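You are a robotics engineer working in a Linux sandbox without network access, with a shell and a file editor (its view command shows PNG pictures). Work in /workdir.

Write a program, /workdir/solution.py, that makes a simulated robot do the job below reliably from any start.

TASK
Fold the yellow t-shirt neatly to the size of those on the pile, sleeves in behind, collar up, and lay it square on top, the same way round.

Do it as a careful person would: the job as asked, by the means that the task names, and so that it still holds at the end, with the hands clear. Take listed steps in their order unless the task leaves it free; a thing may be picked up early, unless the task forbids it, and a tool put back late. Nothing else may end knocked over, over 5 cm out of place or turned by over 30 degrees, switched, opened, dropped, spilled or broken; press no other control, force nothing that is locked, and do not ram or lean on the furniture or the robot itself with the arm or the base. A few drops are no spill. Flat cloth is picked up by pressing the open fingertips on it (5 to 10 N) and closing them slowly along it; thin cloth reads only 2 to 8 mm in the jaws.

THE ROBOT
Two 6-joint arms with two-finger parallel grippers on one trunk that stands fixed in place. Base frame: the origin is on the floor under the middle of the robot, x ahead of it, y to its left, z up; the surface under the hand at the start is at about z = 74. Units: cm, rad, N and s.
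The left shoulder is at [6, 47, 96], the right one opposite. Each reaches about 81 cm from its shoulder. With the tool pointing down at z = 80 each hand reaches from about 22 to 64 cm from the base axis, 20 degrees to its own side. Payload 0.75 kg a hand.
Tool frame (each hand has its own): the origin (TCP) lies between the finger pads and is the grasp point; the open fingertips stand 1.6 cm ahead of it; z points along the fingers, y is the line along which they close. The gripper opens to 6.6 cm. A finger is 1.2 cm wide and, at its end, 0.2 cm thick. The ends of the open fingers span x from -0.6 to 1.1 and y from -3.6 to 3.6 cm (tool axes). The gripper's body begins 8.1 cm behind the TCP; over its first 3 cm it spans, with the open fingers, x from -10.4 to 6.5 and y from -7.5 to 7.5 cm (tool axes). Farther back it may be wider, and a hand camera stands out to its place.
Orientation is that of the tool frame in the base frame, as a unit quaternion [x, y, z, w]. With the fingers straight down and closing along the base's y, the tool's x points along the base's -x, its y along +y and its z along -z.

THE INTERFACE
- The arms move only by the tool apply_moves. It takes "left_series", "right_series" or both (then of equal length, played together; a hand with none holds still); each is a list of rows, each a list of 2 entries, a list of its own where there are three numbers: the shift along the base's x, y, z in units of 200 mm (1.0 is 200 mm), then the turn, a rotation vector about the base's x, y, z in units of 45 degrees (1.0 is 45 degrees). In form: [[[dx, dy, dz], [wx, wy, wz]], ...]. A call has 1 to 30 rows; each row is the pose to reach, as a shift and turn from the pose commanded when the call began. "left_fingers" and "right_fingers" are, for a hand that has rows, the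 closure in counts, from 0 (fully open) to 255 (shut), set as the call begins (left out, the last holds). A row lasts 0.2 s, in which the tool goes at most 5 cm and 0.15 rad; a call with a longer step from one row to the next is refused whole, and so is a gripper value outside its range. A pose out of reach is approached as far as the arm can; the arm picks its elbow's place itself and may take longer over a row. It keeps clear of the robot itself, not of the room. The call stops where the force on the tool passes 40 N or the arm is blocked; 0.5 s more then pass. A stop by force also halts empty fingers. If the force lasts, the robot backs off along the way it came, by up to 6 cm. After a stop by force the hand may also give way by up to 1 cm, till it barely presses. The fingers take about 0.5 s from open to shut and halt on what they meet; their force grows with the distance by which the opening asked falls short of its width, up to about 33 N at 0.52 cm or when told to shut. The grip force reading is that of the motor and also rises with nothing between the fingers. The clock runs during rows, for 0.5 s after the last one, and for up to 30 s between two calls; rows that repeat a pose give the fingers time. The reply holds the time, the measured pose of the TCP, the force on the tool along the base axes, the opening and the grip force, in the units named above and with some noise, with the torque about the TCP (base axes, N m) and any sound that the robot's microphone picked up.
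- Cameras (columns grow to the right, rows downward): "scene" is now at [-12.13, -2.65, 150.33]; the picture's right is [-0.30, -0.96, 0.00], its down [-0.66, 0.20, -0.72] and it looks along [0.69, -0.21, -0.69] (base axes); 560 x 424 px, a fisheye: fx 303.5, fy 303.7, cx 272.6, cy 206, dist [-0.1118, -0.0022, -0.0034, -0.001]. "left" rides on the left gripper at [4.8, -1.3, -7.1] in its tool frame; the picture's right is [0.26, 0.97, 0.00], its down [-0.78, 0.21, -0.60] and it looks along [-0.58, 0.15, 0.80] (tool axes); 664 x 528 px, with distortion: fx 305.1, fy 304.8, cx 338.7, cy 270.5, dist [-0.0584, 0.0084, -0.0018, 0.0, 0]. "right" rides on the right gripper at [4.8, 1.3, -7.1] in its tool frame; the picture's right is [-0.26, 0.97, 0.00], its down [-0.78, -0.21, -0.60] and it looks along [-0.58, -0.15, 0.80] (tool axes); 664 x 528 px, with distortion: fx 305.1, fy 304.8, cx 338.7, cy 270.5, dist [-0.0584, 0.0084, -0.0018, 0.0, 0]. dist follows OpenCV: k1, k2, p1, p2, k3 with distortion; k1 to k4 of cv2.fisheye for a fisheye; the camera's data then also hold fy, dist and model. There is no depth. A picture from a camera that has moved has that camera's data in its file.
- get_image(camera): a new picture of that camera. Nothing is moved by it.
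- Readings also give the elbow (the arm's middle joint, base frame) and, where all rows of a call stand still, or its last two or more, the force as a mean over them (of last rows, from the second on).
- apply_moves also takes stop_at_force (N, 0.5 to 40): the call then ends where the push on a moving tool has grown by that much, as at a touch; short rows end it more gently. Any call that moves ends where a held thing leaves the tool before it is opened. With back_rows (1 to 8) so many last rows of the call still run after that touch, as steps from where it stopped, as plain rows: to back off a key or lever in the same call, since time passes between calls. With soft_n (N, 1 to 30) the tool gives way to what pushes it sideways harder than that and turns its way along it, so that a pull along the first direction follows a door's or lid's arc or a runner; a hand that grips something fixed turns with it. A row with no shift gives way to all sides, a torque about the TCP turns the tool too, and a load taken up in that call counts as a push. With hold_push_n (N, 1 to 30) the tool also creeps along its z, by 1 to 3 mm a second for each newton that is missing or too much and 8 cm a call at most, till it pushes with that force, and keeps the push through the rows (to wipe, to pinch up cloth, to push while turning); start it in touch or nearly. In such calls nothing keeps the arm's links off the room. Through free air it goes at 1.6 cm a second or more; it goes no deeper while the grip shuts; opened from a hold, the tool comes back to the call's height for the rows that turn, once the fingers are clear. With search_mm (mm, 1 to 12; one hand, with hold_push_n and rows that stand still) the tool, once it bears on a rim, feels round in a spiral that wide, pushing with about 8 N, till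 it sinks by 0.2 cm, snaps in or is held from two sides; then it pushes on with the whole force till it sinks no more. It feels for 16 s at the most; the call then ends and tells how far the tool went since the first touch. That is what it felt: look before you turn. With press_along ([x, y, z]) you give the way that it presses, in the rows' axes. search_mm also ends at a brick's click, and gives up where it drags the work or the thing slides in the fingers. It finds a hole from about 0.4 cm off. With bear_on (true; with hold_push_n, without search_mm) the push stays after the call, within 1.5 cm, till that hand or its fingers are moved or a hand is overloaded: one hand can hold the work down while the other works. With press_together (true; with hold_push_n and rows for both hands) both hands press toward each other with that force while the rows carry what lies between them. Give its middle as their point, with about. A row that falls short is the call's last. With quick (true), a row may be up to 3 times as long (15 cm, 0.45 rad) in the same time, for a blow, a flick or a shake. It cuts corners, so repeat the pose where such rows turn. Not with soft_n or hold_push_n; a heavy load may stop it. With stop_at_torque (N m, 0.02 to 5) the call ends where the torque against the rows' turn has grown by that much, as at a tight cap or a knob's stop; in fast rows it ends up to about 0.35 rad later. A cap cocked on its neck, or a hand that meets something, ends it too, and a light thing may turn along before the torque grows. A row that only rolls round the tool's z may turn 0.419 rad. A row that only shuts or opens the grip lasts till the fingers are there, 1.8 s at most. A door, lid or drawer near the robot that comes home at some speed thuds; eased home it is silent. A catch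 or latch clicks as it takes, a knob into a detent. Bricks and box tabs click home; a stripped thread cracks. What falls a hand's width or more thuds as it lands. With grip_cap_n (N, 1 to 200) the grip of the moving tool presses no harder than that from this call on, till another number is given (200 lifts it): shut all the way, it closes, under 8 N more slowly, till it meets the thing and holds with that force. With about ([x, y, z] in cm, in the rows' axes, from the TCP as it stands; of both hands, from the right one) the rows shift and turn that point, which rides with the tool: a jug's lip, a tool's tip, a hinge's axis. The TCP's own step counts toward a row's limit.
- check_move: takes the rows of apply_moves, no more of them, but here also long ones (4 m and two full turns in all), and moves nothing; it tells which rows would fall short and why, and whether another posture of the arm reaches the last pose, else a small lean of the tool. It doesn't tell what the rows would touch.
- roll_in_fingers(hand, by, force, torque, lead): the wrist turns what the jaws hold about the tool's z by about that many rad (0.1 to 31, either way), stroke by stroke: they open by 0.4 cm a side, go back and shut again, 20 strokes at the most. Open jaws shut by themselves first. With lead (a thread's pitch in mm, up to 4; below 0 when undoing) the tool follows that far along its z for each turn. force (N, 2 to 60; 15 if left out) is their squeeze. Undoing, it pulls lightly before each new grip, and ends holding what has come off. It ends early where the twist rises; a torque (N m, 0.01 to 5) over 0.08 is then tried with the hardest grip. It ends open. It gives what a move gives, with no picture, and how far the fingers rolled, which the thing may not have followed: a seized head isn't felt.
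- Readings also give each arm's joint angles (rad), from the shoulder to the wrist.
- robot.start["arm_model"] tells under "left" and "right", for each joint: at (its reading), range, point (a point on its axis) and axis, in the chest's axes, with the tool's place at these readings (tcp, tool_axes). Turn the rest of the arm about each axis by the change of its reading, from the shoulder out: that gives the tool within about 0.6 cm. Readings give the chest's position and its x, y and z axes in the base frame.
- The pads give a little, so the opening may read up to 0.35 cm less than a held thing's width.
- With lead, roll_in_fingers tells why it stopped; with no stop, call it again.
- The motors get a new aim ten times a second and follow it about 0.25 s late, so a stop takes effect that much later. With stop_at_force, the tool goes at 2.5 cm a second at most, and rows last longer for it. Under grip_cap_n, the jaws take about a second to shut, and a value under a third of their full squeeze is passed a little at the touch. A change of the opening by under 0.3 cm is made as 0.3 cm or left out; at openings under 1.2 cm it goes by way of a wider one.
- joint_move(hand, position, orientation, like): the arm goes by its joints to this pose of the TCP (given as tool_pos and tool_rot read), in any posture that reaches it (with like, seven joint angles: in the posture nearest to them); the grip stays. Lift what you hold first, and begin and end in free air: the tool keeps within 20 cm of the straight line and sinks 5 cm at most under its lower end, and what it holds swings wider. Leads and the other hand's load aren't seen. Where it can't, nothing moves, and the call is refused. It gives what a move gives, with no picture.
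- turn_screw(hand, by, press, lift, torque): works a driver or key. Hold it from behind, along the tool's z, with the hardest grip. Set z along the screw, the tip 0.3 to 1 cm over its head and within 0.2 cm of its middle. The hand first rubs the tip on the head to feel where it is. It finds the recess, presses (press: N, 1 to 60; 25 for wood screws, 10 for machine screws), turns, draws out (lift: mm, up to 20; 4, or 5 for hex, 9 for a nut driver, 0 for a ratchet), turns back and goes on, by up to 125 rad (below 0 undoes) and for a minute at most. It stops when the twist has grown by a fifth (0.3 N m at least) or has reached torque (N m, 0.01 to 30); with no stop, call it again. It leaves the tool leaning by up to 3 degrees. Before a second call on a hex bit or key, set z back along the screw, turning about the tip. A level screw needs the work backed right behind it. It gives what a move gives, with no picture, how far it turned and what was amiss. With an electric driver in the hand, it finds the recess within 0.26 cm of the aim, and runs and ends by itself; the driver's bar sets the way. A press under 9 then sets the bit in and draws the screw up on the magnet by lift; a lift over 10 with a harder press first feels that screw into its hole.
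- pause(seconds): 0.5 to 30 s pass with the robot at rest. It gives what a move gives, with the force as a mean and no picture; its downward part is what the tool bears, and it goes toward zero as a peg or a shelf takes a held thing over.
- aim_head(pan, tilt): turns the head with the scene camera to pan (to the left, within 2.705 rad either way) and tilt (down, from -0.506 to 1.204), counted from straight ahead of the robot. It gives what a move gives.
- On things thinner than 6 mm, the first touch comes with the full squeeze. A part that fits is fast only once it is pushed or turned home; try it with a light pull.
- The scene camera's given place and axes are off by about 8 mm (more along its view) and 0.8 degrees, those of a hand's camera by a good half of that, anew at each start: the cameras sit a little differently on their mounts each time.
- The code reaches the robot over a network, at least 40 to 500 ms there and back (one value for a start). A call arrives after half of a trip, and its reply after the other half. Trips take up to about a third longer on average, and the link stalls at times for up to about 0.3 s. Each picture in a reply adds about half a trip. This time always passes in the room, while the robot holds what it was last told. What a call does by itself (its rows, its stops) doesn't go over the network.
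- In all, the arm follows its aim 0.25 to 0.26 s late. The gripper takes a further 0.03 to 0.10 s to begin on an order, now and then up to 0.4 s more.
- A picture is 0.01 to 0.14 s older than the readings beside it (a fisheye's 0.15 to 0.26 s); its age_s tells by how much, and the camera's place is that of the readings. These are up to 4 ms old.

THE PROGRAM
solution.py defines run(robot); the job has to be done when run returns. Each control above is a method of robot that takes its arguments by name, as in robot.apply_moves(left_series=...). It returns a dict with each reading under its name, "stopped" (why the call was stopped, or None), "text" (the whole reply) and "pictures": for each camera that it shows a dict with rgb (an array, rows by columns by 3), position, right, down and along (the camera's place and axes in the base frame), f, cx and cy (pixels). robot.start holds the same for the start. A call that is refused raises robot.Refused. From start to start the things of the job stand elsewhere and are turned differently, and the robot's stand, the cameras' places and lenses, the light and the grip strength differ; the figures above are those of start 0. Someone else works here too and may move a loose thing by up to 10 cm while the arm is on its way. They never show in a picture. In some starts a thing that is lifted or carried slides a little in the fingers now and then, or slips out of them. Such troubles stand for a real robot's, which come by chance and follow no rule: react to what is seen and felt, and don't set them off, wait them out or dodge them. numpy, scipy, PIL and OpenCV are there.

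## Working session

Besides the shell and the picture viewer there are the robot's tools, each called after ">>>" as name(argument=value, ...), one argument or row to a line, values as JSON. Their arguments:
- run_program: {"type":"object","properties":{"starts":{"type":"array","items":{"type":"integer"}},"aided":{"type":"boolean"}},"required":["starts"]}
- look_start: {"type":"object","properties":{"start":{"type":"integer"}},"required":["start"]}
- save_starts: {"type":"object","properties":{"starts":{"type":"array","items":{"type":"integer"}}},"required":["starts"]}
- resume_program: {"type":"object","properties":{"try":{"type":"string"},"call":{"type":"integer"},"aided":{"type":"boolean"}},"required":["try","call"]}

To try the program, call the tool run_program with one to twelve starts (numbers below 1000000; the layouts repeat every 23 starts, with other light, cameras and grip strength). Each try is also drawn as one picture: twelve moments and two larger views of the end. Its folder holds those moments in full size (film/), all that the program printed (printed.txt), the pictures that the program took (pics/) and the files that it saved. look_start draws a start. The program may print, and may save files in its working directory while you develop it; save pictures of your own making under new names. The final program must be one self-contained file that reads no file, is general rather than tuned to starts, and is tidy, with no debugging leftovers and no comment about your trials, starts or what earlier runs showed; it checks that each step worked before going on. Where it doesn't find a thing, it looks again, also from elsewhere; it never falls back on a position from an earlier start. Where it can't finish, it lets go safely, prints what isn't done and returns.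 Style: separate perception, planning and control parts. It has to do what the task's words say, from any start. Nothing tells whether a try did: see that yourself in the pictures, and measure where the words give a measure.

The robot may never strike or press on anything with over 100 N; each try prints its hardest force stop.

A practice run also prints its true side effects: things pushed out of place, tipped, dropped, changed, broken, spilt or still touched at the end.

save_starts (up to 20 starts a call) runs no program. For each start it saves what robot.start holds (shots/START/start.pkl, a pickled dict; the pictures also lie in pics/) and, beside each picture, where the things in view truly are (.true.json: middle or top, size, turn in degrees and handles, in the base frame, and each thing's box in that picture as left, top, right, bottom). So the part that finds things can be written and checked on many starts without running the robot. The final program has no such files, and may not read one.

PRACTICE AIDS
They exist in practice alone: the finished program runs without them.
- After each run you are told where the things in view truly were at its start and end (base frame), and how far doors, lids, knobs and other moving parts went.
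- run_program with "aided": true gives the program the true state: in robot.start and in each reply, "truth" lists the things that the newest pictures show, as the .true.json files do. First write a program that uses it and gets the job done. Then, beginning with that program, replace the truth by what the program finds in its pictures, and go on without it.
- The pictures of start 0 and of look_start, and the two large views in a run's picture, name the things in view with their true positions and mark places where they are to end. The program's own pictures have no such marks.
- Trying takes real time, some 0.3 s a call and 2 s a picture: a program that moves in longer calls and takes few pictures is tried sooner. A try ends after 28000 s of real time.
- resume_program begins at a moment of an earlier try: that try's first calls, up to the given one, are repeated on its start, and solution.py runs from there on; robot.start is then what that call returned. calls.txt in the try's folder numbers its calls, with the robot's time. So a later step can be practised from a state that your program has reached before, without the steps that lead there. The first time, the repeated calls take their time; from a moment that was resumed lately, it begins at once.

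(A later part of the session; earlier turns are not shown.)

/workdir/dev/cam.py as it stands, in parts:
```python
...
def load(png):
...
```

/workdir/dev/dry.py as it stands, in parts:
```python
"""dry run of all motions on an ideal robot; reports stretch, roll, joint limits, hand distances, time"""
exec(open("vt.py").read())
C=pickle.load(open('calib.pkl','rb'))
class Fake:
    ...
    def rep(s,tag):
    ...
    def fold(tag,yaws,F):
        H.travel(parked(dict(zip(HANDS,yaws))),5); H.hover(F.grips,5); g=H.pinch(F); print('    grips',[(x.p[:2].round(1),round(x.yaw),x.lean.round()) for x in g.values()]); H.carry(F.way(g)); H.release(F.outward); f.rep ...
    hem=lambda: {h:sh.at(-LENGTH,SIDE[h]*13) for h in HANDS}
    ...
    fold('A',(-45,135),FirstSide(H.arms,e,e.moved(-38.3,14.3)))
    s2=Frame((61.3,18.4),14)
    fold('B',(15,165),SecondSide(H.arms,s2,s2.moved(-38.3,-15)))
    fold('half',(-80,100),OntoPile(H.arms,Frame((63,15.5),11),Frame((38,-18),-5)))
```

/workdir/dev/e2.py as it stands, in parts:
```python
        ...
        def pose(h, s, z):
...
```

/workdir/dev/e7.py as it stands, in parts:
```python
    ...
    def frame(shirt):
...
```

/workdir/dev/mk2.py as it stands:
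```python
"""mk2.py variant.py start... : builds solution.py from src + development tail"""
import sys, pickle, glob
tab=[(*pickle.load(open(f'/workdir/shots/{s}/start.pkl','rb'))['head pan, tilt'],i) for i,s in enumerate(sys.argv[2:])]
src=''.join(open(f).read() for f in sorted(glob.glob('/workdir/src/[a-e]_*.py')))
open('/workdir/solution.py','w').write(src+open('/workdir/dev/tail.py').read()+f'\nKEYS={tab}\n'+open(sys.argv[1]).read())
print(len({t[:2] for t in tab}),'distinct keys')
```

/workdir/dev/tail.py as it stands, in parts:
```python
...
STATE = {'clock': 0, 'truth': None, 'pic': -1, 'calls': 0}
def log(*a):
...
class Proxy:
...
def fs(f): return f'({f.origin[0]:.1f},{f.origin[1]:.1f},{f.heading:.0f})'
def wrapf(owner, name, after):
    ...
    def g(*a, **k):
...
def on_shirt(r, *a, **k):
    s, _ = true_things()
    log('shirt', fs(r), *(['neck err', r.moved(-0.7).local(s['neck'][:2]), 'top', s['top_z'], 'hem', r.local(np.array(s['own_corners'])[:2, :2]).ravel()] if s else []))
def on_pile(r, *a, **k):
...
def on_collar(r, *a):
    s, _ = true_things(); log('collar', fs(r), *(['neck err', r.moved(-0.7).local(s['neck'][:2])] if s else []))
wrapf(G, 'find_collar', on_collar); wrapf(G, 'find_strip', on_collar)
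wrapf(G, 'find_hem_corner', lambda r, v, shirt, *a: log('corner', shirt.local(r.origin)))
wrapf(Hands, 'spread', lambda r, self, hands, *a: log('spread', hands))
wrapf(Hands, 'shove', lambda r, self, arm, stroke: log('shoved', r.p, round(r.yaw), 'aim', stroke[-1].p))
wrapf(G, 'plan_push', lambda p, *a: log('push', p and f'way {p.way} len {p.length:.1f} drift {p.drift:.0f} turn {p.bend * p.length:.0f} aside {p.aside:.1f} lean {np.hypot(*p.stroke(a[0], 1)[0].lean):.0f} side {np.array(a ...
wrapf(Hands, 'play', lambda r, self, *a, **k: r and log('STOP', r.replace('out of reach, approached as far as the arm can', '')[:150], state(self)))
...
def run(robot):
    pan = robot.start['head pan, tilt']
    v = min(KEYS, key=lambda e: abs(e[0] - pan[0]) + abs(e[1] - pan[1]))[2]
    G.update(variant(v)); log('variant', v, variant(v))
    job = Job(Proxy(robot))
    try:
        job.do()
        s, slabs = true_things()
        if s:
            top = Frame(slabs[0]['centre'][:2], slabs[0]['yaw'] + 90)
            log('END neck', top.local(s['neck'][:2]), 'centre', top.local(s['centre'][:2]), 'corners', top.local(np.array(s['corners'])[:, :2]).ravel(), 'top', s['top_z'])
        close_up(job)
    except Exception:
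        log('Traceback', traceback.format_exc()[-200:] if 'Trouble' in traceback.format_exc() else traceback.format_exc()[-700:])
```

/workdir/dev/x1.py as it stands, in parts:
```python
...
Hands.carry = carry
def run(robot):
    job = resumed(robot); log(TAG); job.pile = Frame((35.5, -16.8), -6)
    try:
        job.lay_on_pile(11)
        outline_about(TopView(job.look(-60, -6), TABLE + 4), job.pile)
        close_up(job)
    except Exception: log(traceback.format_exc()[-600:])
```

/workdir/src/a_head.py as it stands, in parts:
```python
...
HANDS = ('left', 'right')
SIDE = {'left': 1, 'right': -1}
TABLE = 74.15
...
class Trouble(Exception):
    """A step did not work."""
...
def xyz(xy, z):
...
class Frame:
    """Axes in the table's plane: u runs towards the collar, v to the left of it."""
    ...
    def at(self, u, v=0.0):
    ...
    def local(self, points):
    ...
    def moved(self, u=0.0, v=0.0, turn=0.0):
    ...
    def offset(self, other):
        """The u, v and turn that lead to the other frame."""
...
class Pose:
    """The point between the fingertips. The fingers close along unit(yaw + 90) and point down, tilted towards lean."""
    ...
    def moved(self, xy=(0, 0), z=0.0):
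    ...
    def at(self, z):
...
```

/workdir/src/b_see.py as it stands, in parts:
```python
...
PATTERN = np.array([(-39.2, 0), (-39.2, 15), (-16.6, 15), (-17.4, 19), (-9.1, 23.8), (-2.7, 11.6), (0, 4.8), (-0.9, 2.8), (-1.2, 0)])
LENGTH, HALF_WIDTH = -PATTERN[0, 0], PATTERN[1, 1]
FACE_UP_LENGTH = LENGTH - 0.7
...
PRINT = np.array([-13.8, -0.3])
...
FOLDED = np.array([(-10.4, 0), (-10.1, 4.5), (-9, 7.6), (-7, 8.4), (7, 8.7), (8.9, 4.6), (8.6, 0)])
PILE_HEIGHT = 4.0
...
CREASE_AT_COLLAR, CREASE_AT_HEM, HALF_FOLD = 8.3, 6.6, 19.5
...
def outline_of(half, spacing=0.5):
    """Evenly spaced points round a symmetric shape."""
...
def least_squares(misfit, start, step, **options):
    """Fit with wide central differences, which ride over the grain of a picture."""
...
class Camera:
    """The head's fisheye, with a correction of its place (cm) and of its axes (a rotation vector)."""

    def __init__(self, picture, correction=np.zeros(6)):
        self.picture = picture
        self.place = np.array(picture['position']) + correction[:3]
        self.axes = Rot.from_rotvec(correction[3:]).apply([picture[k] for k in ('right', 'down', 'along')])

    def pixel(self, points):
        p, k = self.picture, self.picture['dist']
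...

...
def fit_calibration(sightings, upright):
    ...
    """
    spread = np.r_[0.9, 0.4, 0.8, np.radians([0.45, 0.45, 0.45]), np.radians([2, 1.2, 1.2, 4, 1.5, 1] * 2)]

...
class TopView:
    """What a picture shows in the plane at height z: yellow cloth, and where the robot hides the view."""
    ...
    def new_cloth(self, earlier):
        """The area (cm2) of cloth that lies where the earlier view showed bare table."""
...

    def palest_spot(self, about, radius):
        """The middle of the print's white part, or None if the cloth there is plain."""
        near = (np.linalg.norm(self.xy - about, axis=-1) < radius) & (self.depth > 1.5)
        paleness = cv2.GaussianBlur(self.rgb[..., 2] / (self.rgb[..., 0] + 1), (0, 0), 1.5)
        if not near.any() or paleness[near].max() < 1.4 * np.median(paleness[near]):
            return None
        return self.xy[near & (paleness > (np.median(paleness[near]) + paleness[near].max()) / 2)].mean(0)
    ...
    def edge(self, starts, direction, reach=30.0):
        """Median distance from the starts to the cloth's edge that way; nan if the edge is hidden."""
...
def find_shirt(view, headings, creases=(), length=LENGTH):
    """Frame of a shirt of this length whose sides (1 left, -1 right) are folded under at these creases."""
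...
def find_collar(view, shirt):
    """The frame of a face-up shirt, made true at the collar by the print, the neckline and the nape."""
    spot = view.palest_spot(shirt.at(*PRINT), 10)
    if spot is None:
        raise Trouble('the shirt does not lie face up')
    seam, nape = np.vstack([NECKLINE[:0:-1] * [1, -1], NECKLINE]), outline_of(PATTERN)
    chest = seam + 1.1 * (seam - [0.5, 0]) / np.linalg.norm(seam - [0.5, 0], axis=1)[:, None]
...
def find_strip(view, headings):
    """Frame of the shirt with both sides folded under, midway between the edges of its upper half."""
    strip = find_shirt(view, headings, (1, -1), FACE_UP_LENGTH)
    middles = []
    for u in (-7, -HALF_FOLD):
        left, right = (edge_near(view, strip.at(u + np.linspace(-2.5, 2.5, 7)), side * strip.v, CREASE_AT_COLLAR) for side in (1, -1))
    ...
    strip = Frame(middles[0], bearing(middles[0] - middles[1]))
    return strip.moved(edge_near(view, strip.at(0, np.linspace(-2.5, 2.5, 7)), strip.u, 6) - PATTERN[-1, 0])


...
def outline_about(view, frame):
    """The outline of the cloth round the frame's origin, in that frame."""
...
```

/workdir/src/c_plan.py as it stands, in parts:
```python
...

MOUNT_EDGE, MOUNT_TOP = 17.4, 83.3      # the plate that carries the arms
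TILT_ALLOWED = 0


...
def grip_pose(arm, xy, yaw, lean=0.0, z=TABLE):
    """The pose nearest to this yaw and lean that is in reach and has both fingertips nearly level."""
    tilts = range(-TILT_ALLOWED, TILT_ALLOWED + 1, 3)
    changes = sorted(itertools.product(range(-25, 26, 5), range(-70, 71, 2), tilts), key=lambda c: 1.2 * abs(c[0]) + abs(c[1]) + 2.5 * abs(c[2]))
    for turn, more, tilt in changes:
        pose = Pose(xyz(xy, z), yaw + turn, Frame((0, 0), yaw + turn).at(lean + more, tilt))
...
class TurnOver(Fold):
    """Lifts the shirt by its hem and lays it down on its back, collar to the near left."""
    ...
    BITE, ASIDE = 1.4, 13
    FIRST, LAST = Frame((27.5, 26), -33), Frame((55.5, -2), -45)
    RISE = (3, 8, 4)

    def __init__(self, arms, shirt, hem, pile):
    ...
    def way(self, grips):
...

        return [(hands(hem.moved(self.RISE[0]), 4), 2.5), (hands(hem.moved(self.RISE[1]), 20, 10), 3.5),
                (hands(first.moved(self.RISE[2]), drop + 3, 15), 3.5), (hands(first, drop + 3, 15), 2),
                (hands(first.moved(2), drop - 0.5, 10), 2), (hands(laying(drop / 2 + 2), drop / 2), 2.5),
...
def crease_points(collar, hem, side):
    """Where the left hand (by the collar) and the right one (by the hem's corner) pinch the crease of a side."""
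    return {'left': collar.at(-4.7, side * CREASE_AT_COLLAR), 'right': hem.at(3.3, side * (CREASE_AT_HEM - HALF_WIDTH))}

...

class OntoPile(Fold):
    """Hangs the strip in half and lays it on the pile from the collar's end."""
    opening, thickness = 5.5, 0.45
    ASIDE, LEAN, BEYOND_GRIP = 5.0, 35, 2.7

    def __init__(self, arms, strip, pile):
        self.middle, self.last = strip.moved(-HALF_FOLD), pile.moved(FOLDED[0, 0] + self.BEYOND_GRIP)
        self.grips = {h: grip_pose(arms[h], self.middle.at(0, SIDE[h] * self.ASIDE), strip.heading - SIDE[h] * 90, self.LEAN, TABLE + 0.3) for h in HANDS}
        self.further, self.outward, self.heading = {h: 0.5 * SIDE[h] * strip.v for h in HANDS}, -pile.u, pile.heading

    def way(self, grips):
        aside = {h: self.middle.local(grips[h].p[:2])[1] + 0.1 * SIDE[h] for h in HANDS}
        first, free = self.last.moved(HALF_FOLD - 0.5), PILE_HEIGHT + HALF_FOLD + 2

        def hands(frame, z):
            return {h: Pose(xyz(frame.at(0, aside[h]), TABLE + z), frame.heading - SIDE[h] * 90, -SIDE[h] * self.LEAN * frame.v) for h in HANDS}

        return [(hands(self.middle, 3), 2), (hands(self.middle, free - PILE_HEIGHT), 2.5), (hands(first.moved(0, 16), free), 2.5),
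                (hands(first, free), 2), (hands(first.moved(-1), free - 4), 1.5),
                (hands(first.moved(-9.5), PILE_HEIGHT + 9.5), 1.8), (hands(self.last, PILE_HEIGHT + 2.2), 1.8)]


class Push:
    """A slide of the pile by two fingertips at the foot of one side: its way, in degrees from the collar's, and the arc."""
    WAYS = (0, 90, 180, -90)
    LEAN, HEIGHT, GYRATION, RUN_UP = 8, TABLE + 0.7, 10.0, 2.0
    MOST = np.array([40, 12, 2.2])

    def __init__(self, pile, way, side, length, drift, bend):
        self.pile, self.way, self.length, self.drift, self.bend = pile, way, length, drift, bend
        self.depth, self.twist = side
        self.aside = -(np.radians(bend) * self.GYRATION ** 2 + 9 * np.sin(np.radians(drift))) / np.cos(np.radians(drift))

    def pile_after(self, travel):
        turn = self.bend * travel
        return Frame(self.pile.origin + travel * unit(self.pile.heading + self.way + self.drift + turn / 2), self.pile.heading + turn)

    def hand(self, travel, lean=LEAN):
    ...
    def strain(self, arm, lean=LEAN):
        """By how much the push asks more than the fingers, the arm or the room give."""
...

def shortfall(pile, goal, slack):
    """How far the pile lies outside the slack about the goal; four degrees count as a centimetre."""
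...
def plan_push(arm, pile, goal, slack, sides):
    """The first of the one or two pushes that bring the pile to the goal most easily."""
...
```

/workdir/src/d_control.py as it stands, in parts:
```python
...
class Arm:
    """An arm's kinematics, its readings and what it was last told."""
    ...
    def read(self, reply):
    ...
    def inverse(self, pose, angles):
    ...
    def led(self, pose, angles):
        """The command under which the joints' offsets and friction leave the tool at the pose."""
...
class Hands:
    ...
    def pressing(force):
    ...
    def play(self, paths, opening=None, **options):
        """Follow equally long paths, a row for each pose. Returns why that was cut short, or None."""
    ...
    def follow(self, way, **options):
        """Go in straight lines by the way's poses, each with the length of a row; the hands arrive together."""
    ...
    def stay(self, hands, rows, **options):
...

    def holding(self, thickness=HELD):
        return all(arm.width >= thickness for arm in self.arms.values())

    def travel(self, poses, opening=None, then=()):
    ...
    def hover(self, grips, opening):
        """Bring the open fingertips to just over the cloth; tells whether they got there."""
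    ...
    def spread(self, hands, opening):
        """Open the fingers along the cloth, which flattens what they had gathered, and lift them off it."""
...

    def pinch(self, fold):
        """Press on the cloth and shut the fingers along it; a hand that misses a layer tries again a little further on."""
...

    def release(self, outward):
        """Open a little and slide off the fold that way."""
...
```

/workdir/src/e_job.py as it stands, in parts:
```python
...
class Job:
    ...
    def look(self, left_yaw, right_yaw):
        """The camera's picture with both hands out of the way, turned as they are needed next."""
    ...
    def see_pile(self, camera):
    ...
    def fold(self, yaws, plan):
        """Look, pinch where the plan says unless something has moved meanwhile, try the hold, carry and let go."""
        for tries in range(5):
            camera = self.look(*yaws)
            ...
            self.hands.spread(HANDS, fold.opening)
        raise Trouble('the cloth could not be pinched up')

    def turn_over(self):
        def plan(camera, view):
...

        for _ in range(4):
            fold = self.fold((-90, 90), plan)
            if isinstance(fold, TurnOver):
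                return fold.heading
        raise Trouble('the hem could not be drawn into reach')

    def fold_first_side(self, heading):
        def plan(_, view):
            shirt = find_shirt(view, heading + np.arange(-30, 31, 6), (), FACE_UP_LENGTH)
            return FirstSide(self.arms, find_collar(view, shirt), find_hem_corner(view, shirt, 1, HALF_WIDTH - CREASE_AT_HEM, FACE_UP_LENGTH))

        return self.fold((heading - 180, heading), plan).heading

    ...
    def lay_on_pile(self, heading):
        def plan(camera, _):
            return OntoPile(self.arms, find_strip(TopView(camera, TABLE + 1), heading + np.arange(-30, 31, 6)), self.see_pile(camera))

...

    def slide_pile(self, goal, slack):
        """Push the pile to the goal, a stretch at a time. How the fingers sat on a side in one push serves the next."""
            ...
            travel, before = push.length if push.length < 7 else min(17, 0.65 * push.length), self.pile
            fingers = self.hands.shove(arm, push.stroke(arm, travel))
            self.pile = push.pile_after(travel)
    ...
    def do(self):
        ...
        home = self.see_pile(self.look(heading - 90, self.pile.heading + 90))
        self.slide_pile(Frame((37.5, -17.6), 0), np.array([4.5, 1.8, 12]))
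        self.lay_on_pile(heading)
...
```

```bash
cd /workdir; cp -r src src_028; python - <<'EOF'
import re
def sub(path, old, new, count=1):
    s=open(path).read(); assert old in s, (path, old[:60]); open(path,'w').write(s.replace(old,new,count))
B,C,D,E=[f'src/{n}.py' for n in('b_see','c_plan','d_control','e_job')]
# camera correction in the camera's own axes
sub(B,'''    """The head's fisheye, with a correction of its place (cm) and of its axes (a rotation vector)."""

    def __init__(self, picture, correction=np.zeros(6)):
        self.picture = picture
        self.place = np.array(picture['position']) + correction[:3]
        self.axes = Rot.from_rotvec(correction[3:]).apply([picture[k] for k in ('right', 'down', 'along')])
''','''    """The head's fisheye, with a correction of its place (cm) and turn (a rotation vector), both in its own axes."""

    def __init__(self, picture, correction=np.zeros(6)):
        axes = np.array([picture[k] for k in ('right', 'down', 'along')])
        self.picture = picture
        self.place = np.array(picture['position']) + correction[:3] @ axes
        self.axes = Rot.from_rotvec(correction[3:] @ axes).apply(axes)
''')
sub(B,"spread = np.r_[0.9, 0.4, 0.8,","spread = np.r_[0.4, 0.7, 0.95,")
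sub(B,'''    spot = view.palest_spot(shirt.at(*PRINT), 10)
    if spot is None:
        raise Trouble('the shirt does not lie face up')
''','''    spot = view.print_near(shirt.at(*PRINT))
''')
sub(B,'''    def palest_spot(self, about, radius):
        """The middle of the print's white part, or None if the cloth there is plain."""
        near = (np.linalg.norm(self.xy - about, axis=-1) < radius) & (self.depth > 1.5)
''','''    def print_near(self, about):
        """The middle of the print's white part."""
        near = (np.linalg.norm(self.xy - about, axis=-1) < 11) & (self.depth > 1.5)
''')
sub(B,'''1.4 * np.median(paleness[near]):
            return None''','''1.4 * np.median(paleness[near]):
            raise Trouble('the shirt does not lie face up')''')
sub(B,'''    """Frame of the shirt with both sides folded under, midway between the edges of its upper half."""
    strip = find_shirt(view, headings, (1, -1), FACE_UP_LENGTH)
    middles = []
''','''    """Frame of the shirt with both sides folded under, midway between the edges of its upper half, and its width at the half fold."""
    strip = find_shirt(view, headings, (1, -1), FACE_UP_LENGTH)
    strip = strip.moved(strip.local(view.print_near(strip.at(*PRINT)))[0] - PRINT[0])
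    middles = []
''')
sub(B,'''strip.u, 6) - PATTERN[-1, 0])
''','''strip.u, 6, 2.5) - PATTERN[-1, 0]), left + right
''')
# planning
sub(C,"TILT_ALLOWED = 0\n","")
sub(C,'''    """The pose nearest to this yaw and lean that is in reach and has both fingertips nearly level."""
    tilts = range(-TILT_ALLOWED, TILT_ALLOWED + 1, 3)
    changes = sorted(itertools.product(range(-25, 26, 5), range(-70, 71, 2), tilts), key=lambda c: 1.2 * abs(c[0]) + abs(c[1]) + 2.5 * abs(c[2]))
''','''    """The pose in reach that is nearest to this yaw and lean, and to having both fingertips level."""
    changes = sorted(itertools.product(range(-15, 16, 5), range(-70, 71, 2), range(-16, 17, 2)), key=lambda c: 1.5 * abs(c[0]) + abs(c[1]) + 2.5 * abs(c[2]))
''')
sub(C,'''    FIRST, LAST = Frame((27.5, 26), -33), Frame((55.5, -2), -45)
    RISE = (3, 8, 4)
''','''    FIRST, LAST = Frame((25.7, 26.5), -41), Frame((54.5, -1.5), -45)
''')
sub(C,"self.RISE[0]","3"); sub(C,"self.RISE[1]","8"); sub(C,"self.RISE[2]","4")
sub(C,'''hem.at(3.3, side * (CREASE_AT_HEM - HALF_WIDTH))}''','''hem.at(HEM_BITE, side * (CREASE_AT_HEM - HALF_WIDTH))}''')
sub(C,"MOUNT_EDGE, MOUNT_TOP","HEM_BITE = 3.3\nMOUNT_EDGE, MOUNT_TOP")
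s=open(C).read(); i=s.index('class OntoPile'); j=s.index('class Push:')
s=s[:i]+'''class OntoPile(Fold):
    """Hangs the strip in half and lays it on the pile from the collar's end."""
    opening, thickness = 5.5, 0.45
    ASIDE, LEAN = 5.0, 35
    LAST = FOLDED[0, 0] + 2.7       # the hands' last and first place along the pile
    FIRST = LAST + HALF_FOLD - 0.5

    def __init__(self, arms, strip, width, pile):
        self.middle, self.pile, aside = strip.moved(-HALF_FOLD), pile, np.clip(width / 2 - 2.5, 4, self.ASIDE)
        self.grips = {h: grip_pose(arms[h], self.middle.at(0, SIDE[h] * aside), strip.heading - SIDE[h] * 90, self.LEAN, TABLE + 0.3) for h in HANDS}
        self.further, self.outward, self.heading = {h: -0.2 * SIDE[h] * strip.v for h in HANDS}, -pile.u, pile.heading

    def way(self, grips):
        aside = {h: self.middle.local(grips[h].p[:2])[1] + 0.1 * SIDE[h] for h in HANDS}
        first, free = self.pile.moved(self.FIRST), PILE_HEIGHT + HALF_FOLD + 1.4

        def hands(frame, z):
            return {h: Pose(xyz(frame.at(0, aside[h]), grips[h].p[2] + z), frame.heading - SIDE[h] * 90, -SIDE[h] * self.LEAN * frame.v) for h in HANDS}

        return [(hands(self.middle, 2.5), 2), (hands(self.middle, free - PILE_HEIGHT), 2.5), (hands(first.moved(0, 14), free), 2.5),
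                (hands(first, free), 2), (hands(first.moved(-1), free - 4), 1.5),
                (hands(first.moved(-9.5), PILE_HEIGHT + 9), 1.8), (hands(self.pile.moved(self.LAST), PILE_HEIGHT + 1.8), 1.8)]

    @classmethod
    def misplacement(cls, arms, pile):
        """How far a pile lies beyond the left hand's reach, too near the arms' plate or the strip, or turned too far."""
        return np.array([np.linalg.norm(pile.at(cls.FIRST, cls.ASIDE) - arms['left'].shoulder[:2]) - 75.5,
                         MOUNT_EDGE + 4.9 - pile.at(cls.LAST - 2.5, np.array([-cls.ASIDE, cls.ASIDE]))[:, 0].min(),
                         pile.at(*outline_of(FOLDED).T)[:, 1].max() + 4.5, (abs(pile.heading - 5) - 25) / 4])


def squaring(pile, side):
    """A stroke of the open fingers against a side of the top shirt, by the shoulder, as far as the pile's own edge."""
    return [Pose(xyz(pile.at(5.2, side * v), TABLE + PILE_HEIGHT - 0.7), pile.heading - side * 90) for v in (13.5, 9.3)]


'''+s[j:]
i=s.index('def shortfall')
s=s[:i]+'''def plan_push(arm, pile, misplacement, sides):
    """The first of the one or two pushes that most easily bring the pile's misplacement well under zero."""
    def pushes(x, ways):
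        chain = []
        for way, arc in zip(ways, np.reshape(x, (-1, 3)) * Push.MOST):
            chain.append(Push(chain[-1].pile_after(chain[-1].length) if chain else pile, way, sides[way], *arc))
        return chain

    def shortfall(chain):
        return np.maximum(misplacement(chain[-1].pile_after(chain[-1].length)) + 1.2, 0)

    def misfit(x, ways):
        chain = pushes(x, ways)
        return np.r_[shortfall(chain), 0.35 * x, 2 * np.concatenate([push.strain(arm) for push in chain])]

    best = (np.inf, None)
    for count in (1, 2):
        straight = [np.ravel([(length, 0, 0) for length in lengths]) for lengths in itertools.product(np.linspace(0.03, 0.9, 9), repeat=count)]
        for ways in itertools.permutations(Push.WAYS, count):
            effort = 0.4 * count
            if effort >= best[0]:
                break
            start = min(straight, key=lambda x: np.linalg.norm(shortfall(pushes(x, ways))))
            fit = optimize.least_squares(misfit, start, args=(ways,), bounds=([0, -1, -1] * count, 1), x_scale=[0.1, 1, 1] * count, ftol=0.01, max_nfev=15)
            first = pushes(fit.x, ways)[0]
            if fit.cost + effort < best[0] and first.length > 0.5 and first.strain(arm).max() < 0.5:
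                best = (fit.cost + effort, first)
    return best[1]
'''
s=s.replace("MOST = np.array([40, 12, 2.2])","MOST = np.array([40, 7, 2.0])")
open(C,'w').write(s)
# control
s=open(D).read(); i=s.index('    def pinch(self, fold):'); j=s.index('    def release(self')
s=s[:i]+'''    def pinch(self, grips, force):
        """Press on the cloth and shut the fingers along it. Returns the grips at the height where that was."""
        self.play({h: [pose.at(self.arms[h].goal.p[2])] * 5 for h, pose in grips.items()}, **self.pressing(force))
        if self.stay(grips, 6, opening=0, grip_cap_n=30, **self.pressing(force)):
            self.stay(grips, 5, opening=0)
        return {h: pose.at(self.arms[h].pose.p[2]) for h, pose in grips.items()}

    def pick_up(self, fold):
        """Pinch the cloth and try the hold; a hand that misses a layer tries again a little further on.

        Returns the rest of the fold's way, or None with the hands open and off the cloth.
        """
        grips, trying = dict(fold.grips), HANDS
        for wanted in (fold.thickness, fold.thickness, self.HELD, self.HELD):
            self.follow([({h: grips[h].at(self.arms[h].goal.p[2]) for h in trying}, 1.2), ({h: self.over(grips[h]) for h in trying}, 1.2)]) if wanted and trying is not HANDS else None
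            grips.update(self.pinch({h: grips[h] for h in trying}, fold.force))
            trying = self.thinner_than(wanted)
            if not trying:
                way = fold.way(grips)
                self.follow(way[:1])
                trying = self.thinner_than(0.85 * wanted)
                if not trying:
                    return way[1:]
                self.follow([({h: pose.moved(z=0.4) for h, pose in grips.items()}, 1.5)])
            self.spread(trying, fold.opening + 0.4)
            grips.update({h: grips[h].moved(fold.further[h]) for h in trying})
            self.follow([({h: grips[h].moved(z=z) for h in trying}, 1.2) for z in (1.8, 0.6)])
        self.spread(HANDS, fold.opening)
        return None

    def carry(self, way):
        """Take the cloth along the way, one stretch to a call, so that the arms' sag is made up for as it changes."""
        for poses, stride in way:
            stopped = self.follow([(poses, stride)])
            if self.thinner_than(0.7 * self.HELD):
                raise Trouble('the shirt slipped out of a hand')
            if stopped and not self.near(poses, 4):
                raise Trouble(f'the shirt could not be carried on ({stopped})')

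'''+s[j:]
s=s.replace("""            self.follow([({h: grips[h].at(self.arms[h].goal.p[2]) for h in trying}, 1.2), ({h: self.over(grips[h]) for h in trying}, 1.2)]) if wanted and trying is not HANDS else None\n""","")
s=s.replace('''    def holding(self, thickness=HELD):
        return all(arm.width >= thickness for arm in self.arms.values())
''','''    def thinner_than(self, thickness):
        """The hands that hold less cloth than this."""
        return [h for h, arm in self.arms.items() if arm.width < thickness]
''')
s+='''
    def pat(self, arm, stroke):
        start, end = stroke
        self.travel({arm.name: start}, 5.5, [({arm.name: start.moved(z=4)}, 4.5), ({arm.name: start}, 2)])
        self.follow([({arm.name: end}, 1.0)])
        self.follow([({arm.name: start}, 2), ({arm.name: start.moved(z=8)}, 4)])
'''
open(D,'w').write(s)
# job
s=open(E).read()
i=s.index("        for tries in range(5):"); j=s.index("        raise Trouble('the cloth could not be pinched up')")
s=s[:i]+'''        for _ in range(4):
            camera = self.look(*yaws)
            view = TopView(camera)
            fold = plan(camera, view)
            if not self.hands.hover(fold.grips, fold.opening) or TopView(self.camera()).new_cloth(view) > 15:
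                continue
            way = self.hands.pick_up(fold)
            if way:
                self.hands.carry(way)
                self.hands.release(fold.outward)
                return fold
'''+s[j:]
s=s.replace("OntoPile(self.arms, find_strip(","OntoPile(self.arms, *find_strip(")
i=s.index("    def slide_pile"); j=s.index("            fingers = self.hands.shove")
s=s[:i]+'''    def slide_pile(self, misplacement):
        """Push the pile, a stretch at a time, till it is misplaced no more. How the fingers sat on a side in one push serves the next."""
        arm, sides = self.arms[self.PUSHER], {0: (10.2, 0), 90: (9.1, 0), 180: (9.8, 0), -90: (8.9, 0)}
        for count in range(8):
            if misplacement(self.pile).max() < 0.3 * max(0, count - 2):
                break
            push = plan_push(arm, self.pile, misplacement, sides)
            if push is None:
                break
            travel, before = push.length if push.length < 14 else min(18, 0.65 * push.length), self.pile
'''+s[j:]
i=s.index("        self.slide_pile(Frame((37.5"); j=s.index("def run(robot)")
s=s[:i]+'''        self.slide_pile(lambda pile: OntoPile.misplacement(self.arms, pile))
        self.lay_on_pile(heading)
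        self.pile_level += 0.7
        self.pile_outline = outline_about(TopView(self.look(-60, self.pile.heading + 90), self.pile_level), self.pile)
        self.square_up()
        self.pile_outline = outline_about(TopView(self.look(-60, self.pile.heading - 90), self.pile_level), self.pile)
        self.slide_pile(lambda pile: np.abs(home.offset(pile)) / [1, 1, 4] - 1.9)

    def square_up(self):
        for side in (-1, 1):
            self.hands.pat(self.arms[self.PUSHER], squaring(self.pile, side))


'''+s[j:]
open(E,'w').write(s)
EOF
cat > dev/t3.py <<'EOF'
from vt import *
C=pickle.load(open('calib.pkl','rb'))
st=pickle.load(open('/workdir/shots/0/start.pkl','rb')); arms={h:Arm(h,st) for h in HANDS}; arm=arms['right']
D={0: (10.2, 0), 90: (9.1, 0), 180: (9.8, 0), -90: (8.9, 0)}
for s in range(23):
    T=C[s][1]; tp=max(T[1:],key=lambda t:t['centre'][2]); home=Frame(tp['centre'][:2],tp['yaw']+90); pile=home; out=f'{s} {home.origin.round()} {home.heading:.0f}: '
    t0=time.time(); n=0
    for mis in (lambda p:OntoPile.misplacement(arms,p),lambda p: np.abs(home.offset(p))/[1,1,4]-1.9):
        for k in range(8):
            if mis(pile).max()<0.3*max(0,k-2): break
            push=plan_push(arm,pile,mis,D); n+=1
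            if push is None: out+='NONE '; break
            tr=push.length if push.length < 14 else min(18, 0.65 * push.length)
            out+=f'[{push.way} {tr:.0f}/{push.length:.0f} d{push.drift:.0f} t{push.bend*tr:.0f}] '; pile=push.pile_after(tr)
        out+=f'-> {pile.origin.round()} {pile.heading:.0f} | '
    print(out,round((time.time()-t0)/max(n,1),2))
EOF
cd dev; python t3.py
```

```text
0 [ 45. -45.] 0: [90 18/28 d0 t6] [90 11/11 d0 t1] -> [ 43. -16.] 7 | [-90 18/28 d-0 t-3] [-90 10/10 d0 t-2] -> [ 45. -44.] 3 |  0.03
1 [ 34. -39.] -2: [90 12/19 d0 t0] [90 6/6 d0 t0] -> [ 34. -20.] -2 | [-90 12/18 d0 t0] [-90 6/6 d-0 t-0] -> [ 34. -38.] -2 |  0.03
2 [ 44. -27.] 18: [90 7/7 d0 t0] -> [ 42. -20.] 18 | [-90 6/6 d-0 t-0] -> [ 44. -26.] 18 |  0.04
3 [ 41. -42.] 18: [90 11/17 d0 t2] [90 6/6 d-0 t-0] -> [ 36. -25.] 20 | [-90 12/18 d-0 t-0] [-90 5/5 d0 t0] -> [ 41. -41.] 20 |  0.03
4 [ 36. -42.] -5: [90 14/22 d0 t4] [90 8/8 d0 t0] -> [ 37. -19.] -1 | [-90 14/22 d0 t-1] [-90 8/8 d-0 t-0] -> [ 36. -41.] -2 |  0.03
5 [ 39. -26.] 30: [90 9/9 d-0 t-5] -> [ 35. -19.] 25 | [-90 8/8 d0 t2] -> [ 39. -26.] 27 |  0.04
6 [ 37. -29.] -5: [90 12/12 d0 t1] -> [ 38. -18.] -4 | [-90 11/11 d-0 t-0] -> [ 37. -29.] -4 |  0.03
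7 [ 29. -31.] 0: [-90 9/9 d2 t-5] [90 16/25 d-3 t-7] [90 9/9 d-3 t-2] -> [ 35. -15.] -13 | [180 6/6 d0 t13] [-90 10/16 d0 t1] [-90 5/5 d0 t0] -> [ 28. -30.] 0 |  0.19
8 [ 50. -26.] 7: [90 10/10 d1 t13] -> [ 47. -16.] 20 | [-90 11/11 d0 t-10] -> [ 50. -26.] 10 |  0.04
9 [ 39. -31.] -30: [90 11/17 d1 t20] [180 9/9 d-0 t3] -> [ 34. -19.] -7 | [-90 16/24 d6 t-4] [-90 11/17 d2 t-0] [90 11/17 d-5 t-11] [90 6/6 d-5 t-7] -> [ 39. -30.] -29 |  0.12
10 [ 35. -27.] 9: [90 4/4 d-1 t-2] -> [ 34. -23.] 7 | [-90 5/5 d0 t0] -> [ 35. -27.] 7 |  0.04
11 [ 31. -26.] 12: [-90 18/35 d0 t-2] [90 15/23 d-2 t-8] [90 8/8 d-1 t-2] -> [ 34. -21.] -0 | [-90 12/18 d-2 t3] [90 8/8 d5 t11] -> [ 32. -25.] 13 |  0.19
12 [ 35. -46.] 0: [90 17/26 d0 t0] [90 9/9 d0 t0] -> [ 35. -20.] 0 | [-90 16/25 d0 t0] [-90 9/9 d0 t0] -> [ 35. -45.] 0 |  0.03
13 [ 39. -28.] -10: [90 13/13 d0 t5] -> [ 41. -15.] -5 | [-90 12/12 d0 t-2] -> [ 40. -27.] -7 |  0.03
14 [ 38. -39.] -10: [90 16/24 d0 t3] [90 8/8 d-0 t2] -> [ 41. -15.] -5 | [-90 15/24 d0 t-1] [-90 8/8 d-0 t-1] -> [ 39. -38.] -7 |  0.03
15 [ 35. -37.] -19: [90 14/22 d0 t8] [90 8/8 d0 t3] -> [ 40. -15.] -8 | [-90 14/22 d0 t-5] [-90 8/8 d0 t-3] -> [ 35. -37.] -16 |  0.03
16 [ 38. -37.] -4: [90 13/20 d0 t-0] [90 7/7 d0 t0] -> [ 39. -17.] -4 | [-90 13/19 d-0 t-0] [-90 7/7 d-0 t-0] -> [ 38. -36.] -4 |  0.04
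17 [ 32. -30.] -6: [90 10/15 d-1 t-4] [90 6/6 d-1 t0] -> [ 34. -15.] -10 | [-90 10/15 d-3 t1] [-90 5/5 d0 t0] -> [ 32. -30.] -9 |  0.03
18 [ 42. -42.] 14: [90 13/20 d0 t0] [90 7/7 d0 t0] -> [ 38. -22.] 14 | [-90 12/19 d-0 t0] [-90 7/7 d-0 t0] -> [ 42. -41.] 14 |  0.03
19 [ 36. -45.] -6: [90 16/24 d0 t6] [90 10/10 d0 t0] -> [ 36. -20.] 0 | [-90 16/25 d1 t-2] [-90 9/9 d-0 t-1] -> [ 36. -44.] -3 |  0.03
20 [ 47. -48.] -2: [90 18/30 d0 t10] [90 14/14 d0 t0] -> [ 44. -16.] 8 | [-90 18/31 d0 t-4] [-90 13/13 d-0 t-3] -> [ 46. -47.] 1 |  0.03
21 [ 35. -27.] -10: [90 11/11 d0 t1] -> [ 37. -17.] -9 | [-90 10/10 d-0 t-0] -> [ 36. -27.] -9 |  0.03
22 [ 49. -48.] 12: [90 18/31 d0 t0] [90 12/12 d0 t1] -> [ 43. -18.] 13 | [-90 18/29 d-0 t-0] [-90 12/12 d0 t0] -> [ 49. -47.] 13 |  0.03
```

```bash
cd /workdir; python - <<'EOF'
def sub(path, old, new, count=1):
    s=open(path).read(); assert old in s, (path, old[:60]); open(path,'w').write(s.replace(old,new,count))
C='src/c_plan.py'
sub(C,'''            effort = 0.4 * count
            if effort >= best[0]:
                break
''','''            effort = sum(Push.EFFORT[way] for way in ways)
            if effort >= best[0]:
                continue
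''')
sub(C,"    WAYS = (0, 90, 180, -90)\n","    EFFORT = {90: 0.4, -90: 0.4, 0: 0.8, 180: 1.2}\n")
sub(C,"Push.WAYS","Push.EFFORT")
T='dev/tail.py'
sub(T,"wrapf(G, 'find_strip', on_collar)","wrapf(G, 'find_strip', lambda r, *a: (on_collar(r[0]), log('width', round(r[1], 1))))")
sub(T,"wrapf(Hands, 'spread', lambda r, self, hands, *a: log('spread', hands))","wrapf(Hands, 'spread', lambda r, self, hands, *a: log('spread', hands))\nwrapf(Hands, 'pick_up', lambda r, self, fold: log('picked', type(fold).__name__, bool(r), *[a.width for a in self.arms.values()]))\nwrapf(TopView, 'fit', lambda r, *a: STATE.update(share=r[1]))")
sub(T,"log('shirt', fs(r),","log('shirt', fs(r), 'share %.2f' % STATE['share'],")
sub(T,"        job.do()\n","        job.do(); job.see_pile(job.look(-60, job.arms['right'].goal.yaw))\n")
D='dev/dry.py'
sub(D,"g=H.pinch(F); print('    grips',[(x.p[:2].round(1),round(x.yaw),x.lean.round()) for x in g.values()]); H.carry(F.way(g))","print('    grips',[(x.p[:2].round(1),round(x.yaw),x.lean.round()) for x in F.grips.values()]); H.carry(H.pick_up(F))")
sub(D,"OntoPile(H.arms,Frame((63,15.5),11),Frame((38,-18),-5)))","OntoPile(H.arms,Frame((63,15.5),11),15,P)); [H.pat(H.arms['right'],squaring(P,k)) for k in (-1,1)]; f.rep('pat')")
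sub(D,"    s2=Frame","    P=Frame(*eval(os.environ.get('P','(38,-18),-5')))\n    s2=Frame")
sub(D,'exec(open("vt.py").read())','import os; exec(open("vt.py").read())')
EOF
cat > dev/w9.py <<'EOF'
USE_TRUTH = True
def variant(v):
    first, last = (((25.7, 26.5, -41), (54.5, -1.5, -45)), ((28.3, 26, -47), (53.5, -3.8, -50)))[v % 2]
    TurnOver.FIRST, TurnOver.LAST = Frame(first[:2], first[2]), Frame(last[:2], last[2])
    return dict(V=v, HEM_BITE=(3.3, 4.3)[v // 2 % 2], CREASE_AT_COLLAR=(7.5, 8.4)[v // 6], CREASE_AT_HEM=6.4)
#---
old_close_up = close_up
def close_up(job):
    old_close_up(job)
    if V not in (0, 1): return
    H = job.hands
    def poses(x, z, pitch, heading=0):
        f = Frame((x, -18), heading)
        return {h: Pose(xyz(f.at(0, SIDE[h] * 5), z), heading - SIDE[h] * 90, -SIDE[h] * 35 * f.v + pitch * f.u) for h in HANDS}
    H.travel(poses(32, 92, 0), (2.8, 0.5)[V])
    for z, pitch in ((80.5, 0), (81.5, 0), (82.5, 0), (83.5, 0), (80.5, -10), (80.5, -20), (81.5, -15)):
        series = {}
        for h in HANDS:
            arm = H.arms[h]; p0, r0 = arm.command; series[h + '_series'] = []
            for x in (24, 23, 22, 21, 20, 19, 18):
                q = poses(x, z, pitch)[h]
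                p, r = arm.led(q, arm.inverse(q, arm.angles)); series[h + '_series'].append([((p - p0) / 20).tolist(), ((r * r0.inv()).as_rotvec() / (np.pi / 4)).tolist()])
        try: text = job.robot.check_move(**series)['text']
        except Exception as e: text = 'ERR ' + str(e)
        import re
        log('CHECK', z, pitch, re.findall(r'(\w+) hand would fall short: row (\d).*?short by ([\d.]+)', text))
EOF
cd dev; python t3.py | sed -n '8p;10p;12p'; for P in "(47,-16),20" "(35,-15),-13" "(35,-19),25"; do P=$P python dry.py w9.py 1 0 | tail -2 | cut -c1-220; done; python dry.py w9.py 1 1 | cut -c1-200; python mk2.py w9.py 0 2 3 5 9 10 12 13 15 17 20 21
```

```text
7 [ 29. -31.] 0: [-90 9/9 d2 t-5] [90 16/25 d-3 t-7] [90 9/9 d-3 t-2] -> [ 35. -15.] -13 | [90 6/6 d7 t6] [-90 15/23 d-7 t2] [-90 8/8 d-7 t2] -> [ 30. -32.] -3 |  0.06
9 [ 39. -31.] -30: [90 11/17 d1 t20] [90 6/6 d2 t10] -> [ 43. -14.] -0 | [-90 11/18 d2 t-18] [-90 6/6 d0 t-9] -> [ 39. -32.] -27 |  0.02
11 [ 31. -26.] 12: [-90 18/35 d0 t-2] [90 15/23 d-2 t-8] [90 8/8 d-1 t-2] -> [ 34. -21.] -0 | [-90 12/18 d-2 t3] [90 8/8 d5 t11] -> [ 32. -25.] 13 |  0.07
  half t=124 cpu=0.3 ljoint:11,1 lmount:7.8 lreach:1.2 llean:-55 lq5:29 rjoint:5,1 rmount:10.1 rreach:1.2 rlean:-45 rq5:51
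  pat t=141 cpu=0.1 rjoint:8,1 rmount:15.0 rreach:1.2 rlean:-35 rq5:63
  half t=124 cpu=0.3 ljoint:11,1 lmount:3.4 lreach:1.2 llean:-53 lq5:29 rjoint:5,1 rmount:3.2 rreach:1.2 rlean:-45 rq5:16
  pat t=142 cpu=0.1 rjoint:12,1 rmount:8.2 rreach:1.4 rlean:-35 rq5:20
  half t=124 cpu=0.3 ljoint:11,1 lmount:1.1 lreach:1.2 llean:-37 lq5:29 rjoint:5,1 rmount:6.1 rreach:1.2 rlean:-45 rq5:50
  pat t=141 cpu=0.1 rjoint:27,1 rmount:8.5 rreach:8.0 rlean:-35 rq5:49
1
  calib t=9 cpu=0.1 ljoint:28,1 lmount:14.9 lreach:4.5 llean:-65 lq5:52 rjoint:28,1 rmount:14.9 rreach:7.1 rlean:-65 rq5:52
    grips [(array([31.1,  5.5]), -90, array([0., 0.])), (array([ 31.1, -17.5]), 90, array([0., 0.]))]
  draw t=23 cpu=0.1 ljoint:25,1 lmount:6.2 lreach:8.3 llean:-65 lq5:51 rjoint:33,5 rmount:6.2 rreach:17.2 rlean:-65 rq5:40
    grips [(array([26.,  7.]), -90, array([0., 0.])), (array([ 26., -19.]), 90, array([0., 0.]))]
  flip t=53 cpu=0.3 ljoint:0,1 lmount:1.1 lreach:1.2 llean:-48 lq5:26 rjoint:22,4 rmount:1.1 rreach:1.2 rlean:-48 rq5:34
    grips [(array([28., 15.]), -47, array([ 5., -6.])), (array([48.8, -7.1]), 133, array([3., 3.]))]
  A t=87 cpu=0.4 ljoint:8,1 lmount:2.1 lreach:1.2 llean:-60 lq5:28 rjoint:4,1 rmount:2.7 rreach:1.2 rlean:-32 rq5:53
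    grips [(array([58.6, 10. ]), 14, array([33.,  8.])), (array([28.9,  3.7]), 194, array([6., 1.]))]
  B t=110 cpu=0.3 ljoint:3,1 lmount:19.8 lreach:1.2 llean:-35 lq5:46 rjoint:11,1 rmount:5.5 rreach:1.2 rlean:-28 rq5:54
    grips [(array([42.9, 16.7]), -79, array([  7., -34.])), (array([44.8,  6.9]), 101, array([-9., 44.]))]
  half t=138 cpu=0.3 ljoint:11,1 lmount:4.2 lreach:1.2 llean:-60 lq5:29 rjoint:5,1 rmount:3.2 rreach:1.2 rlean:-45 rq5:28
  pat t=155 cpu=0.1 rjoint:14,1 rmount:8.2 rreach:2.1 rlean:-35 rq5:35
12 distinct keys
```

```bash
cd /workdir; sed -i 's/\[:, 1\].max() + 4.5, (abs/[:, 1].max() + 5.5, (abs/' src/c_plan.py; cd dev; python t3.py | cut -c1-150 | sed -n '8,18p'; python mk2.py w9.py 0 2 3 5 9 10 12 13 15 17 20 21
```

```text
7 [ 29. -31.] 0: [-90 10/10 d3 t-5] [90 16/25 d-3 t-7] [90 9/9 d-3 t-1] -> [ 35. -16.] -13 | [90 7/7 d7 t6] [-90 15/23 d-7 t2] [-90 8/8 d-7 t2] -> [ 3
8 [ 50. -26.] 7: [90 9/9 d2 t16] -> [ 47. -17.] 23 | [-90 9/9 d0 t-13] -> [ 50. -26.] 10 |  0.02
9 [ 39. -31.] -30: [90 10/16 d4 t20] [90 6/6 d2 t11] -> [ 42. -15.] 1 | [-90 11/16 d2 t-18] [-90 6/6 d0 t-10] -> [ 39. -31.] -27 |  0.03
10 [ 35. -27.] 9: [90 4/4 d-1 t-2] -> [ 34. -23.] 7 | [-90 5/5 d0 t0] -> [ 35. -27.] 7 |  0.03
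11 [ 31. -26.] 12: [-90 18/35 d0 t-2] [90 15/23 d-2 t-8] [90 8/8 d-1 t-2] -> [ 34. -21.] -0 | [-90 12/18 d-2 t3] [90 8/8 d5 t11] -> [ 32. -25.] 13 |  
12 [ 35. -46.] 0: [90 17/26 d0 t0] [90 9/9 d0 t0] -> [ 35. -20.] 0 | [-90 16/25 d0 t0] [-90 9/9 d0 t0] -> [ 35. -45.] 0 |  0.02
13 [ 39. -28.] -10: [90 12/12 d0 t7] -> [ 41. -15.] -3 | [-90 12/12 d0 t-4] -> [ 40. -27.] -7 |  0.02
14 [ 38. -39.] -10: [90 14/22 d0 t6] [90 9/9 d-0 t0] -> [ 40. -16.] -4 | [-90 15/22 d0 t-2] [-90 8/8 d-0 t-1] -> [ 38. -38.] -7 |  0.02
15 [ 35. -37.] -19: [90 14/22 d1 t8] [90 8/8 d0 t4] -> [ 39. -16.] -6 | [-90 14/21 d-0 t-6] [-90 8/8 d0 t-3] -> [ 35. -38.] -16 |  0.02
16 [ 38. -37.] -4: [90 12/18 d0 t3] [90 7/7 d0 t-0] -> [ 38. -18.] -1 | [-90 12/18 d0 t-0] [-90 6/6 d-0 t-0] -> [ 38. -36.] -1 |  0.02
17 [ 32. -30.] -6: [90 9/14 d-2 t-4] [90 5/5 d-1 t1] -> [ 34. -16.] -10 | [-90 14/14 d-0 t1] -> [ 32. -30.] -9 |  0.02
12 distinct keys
```

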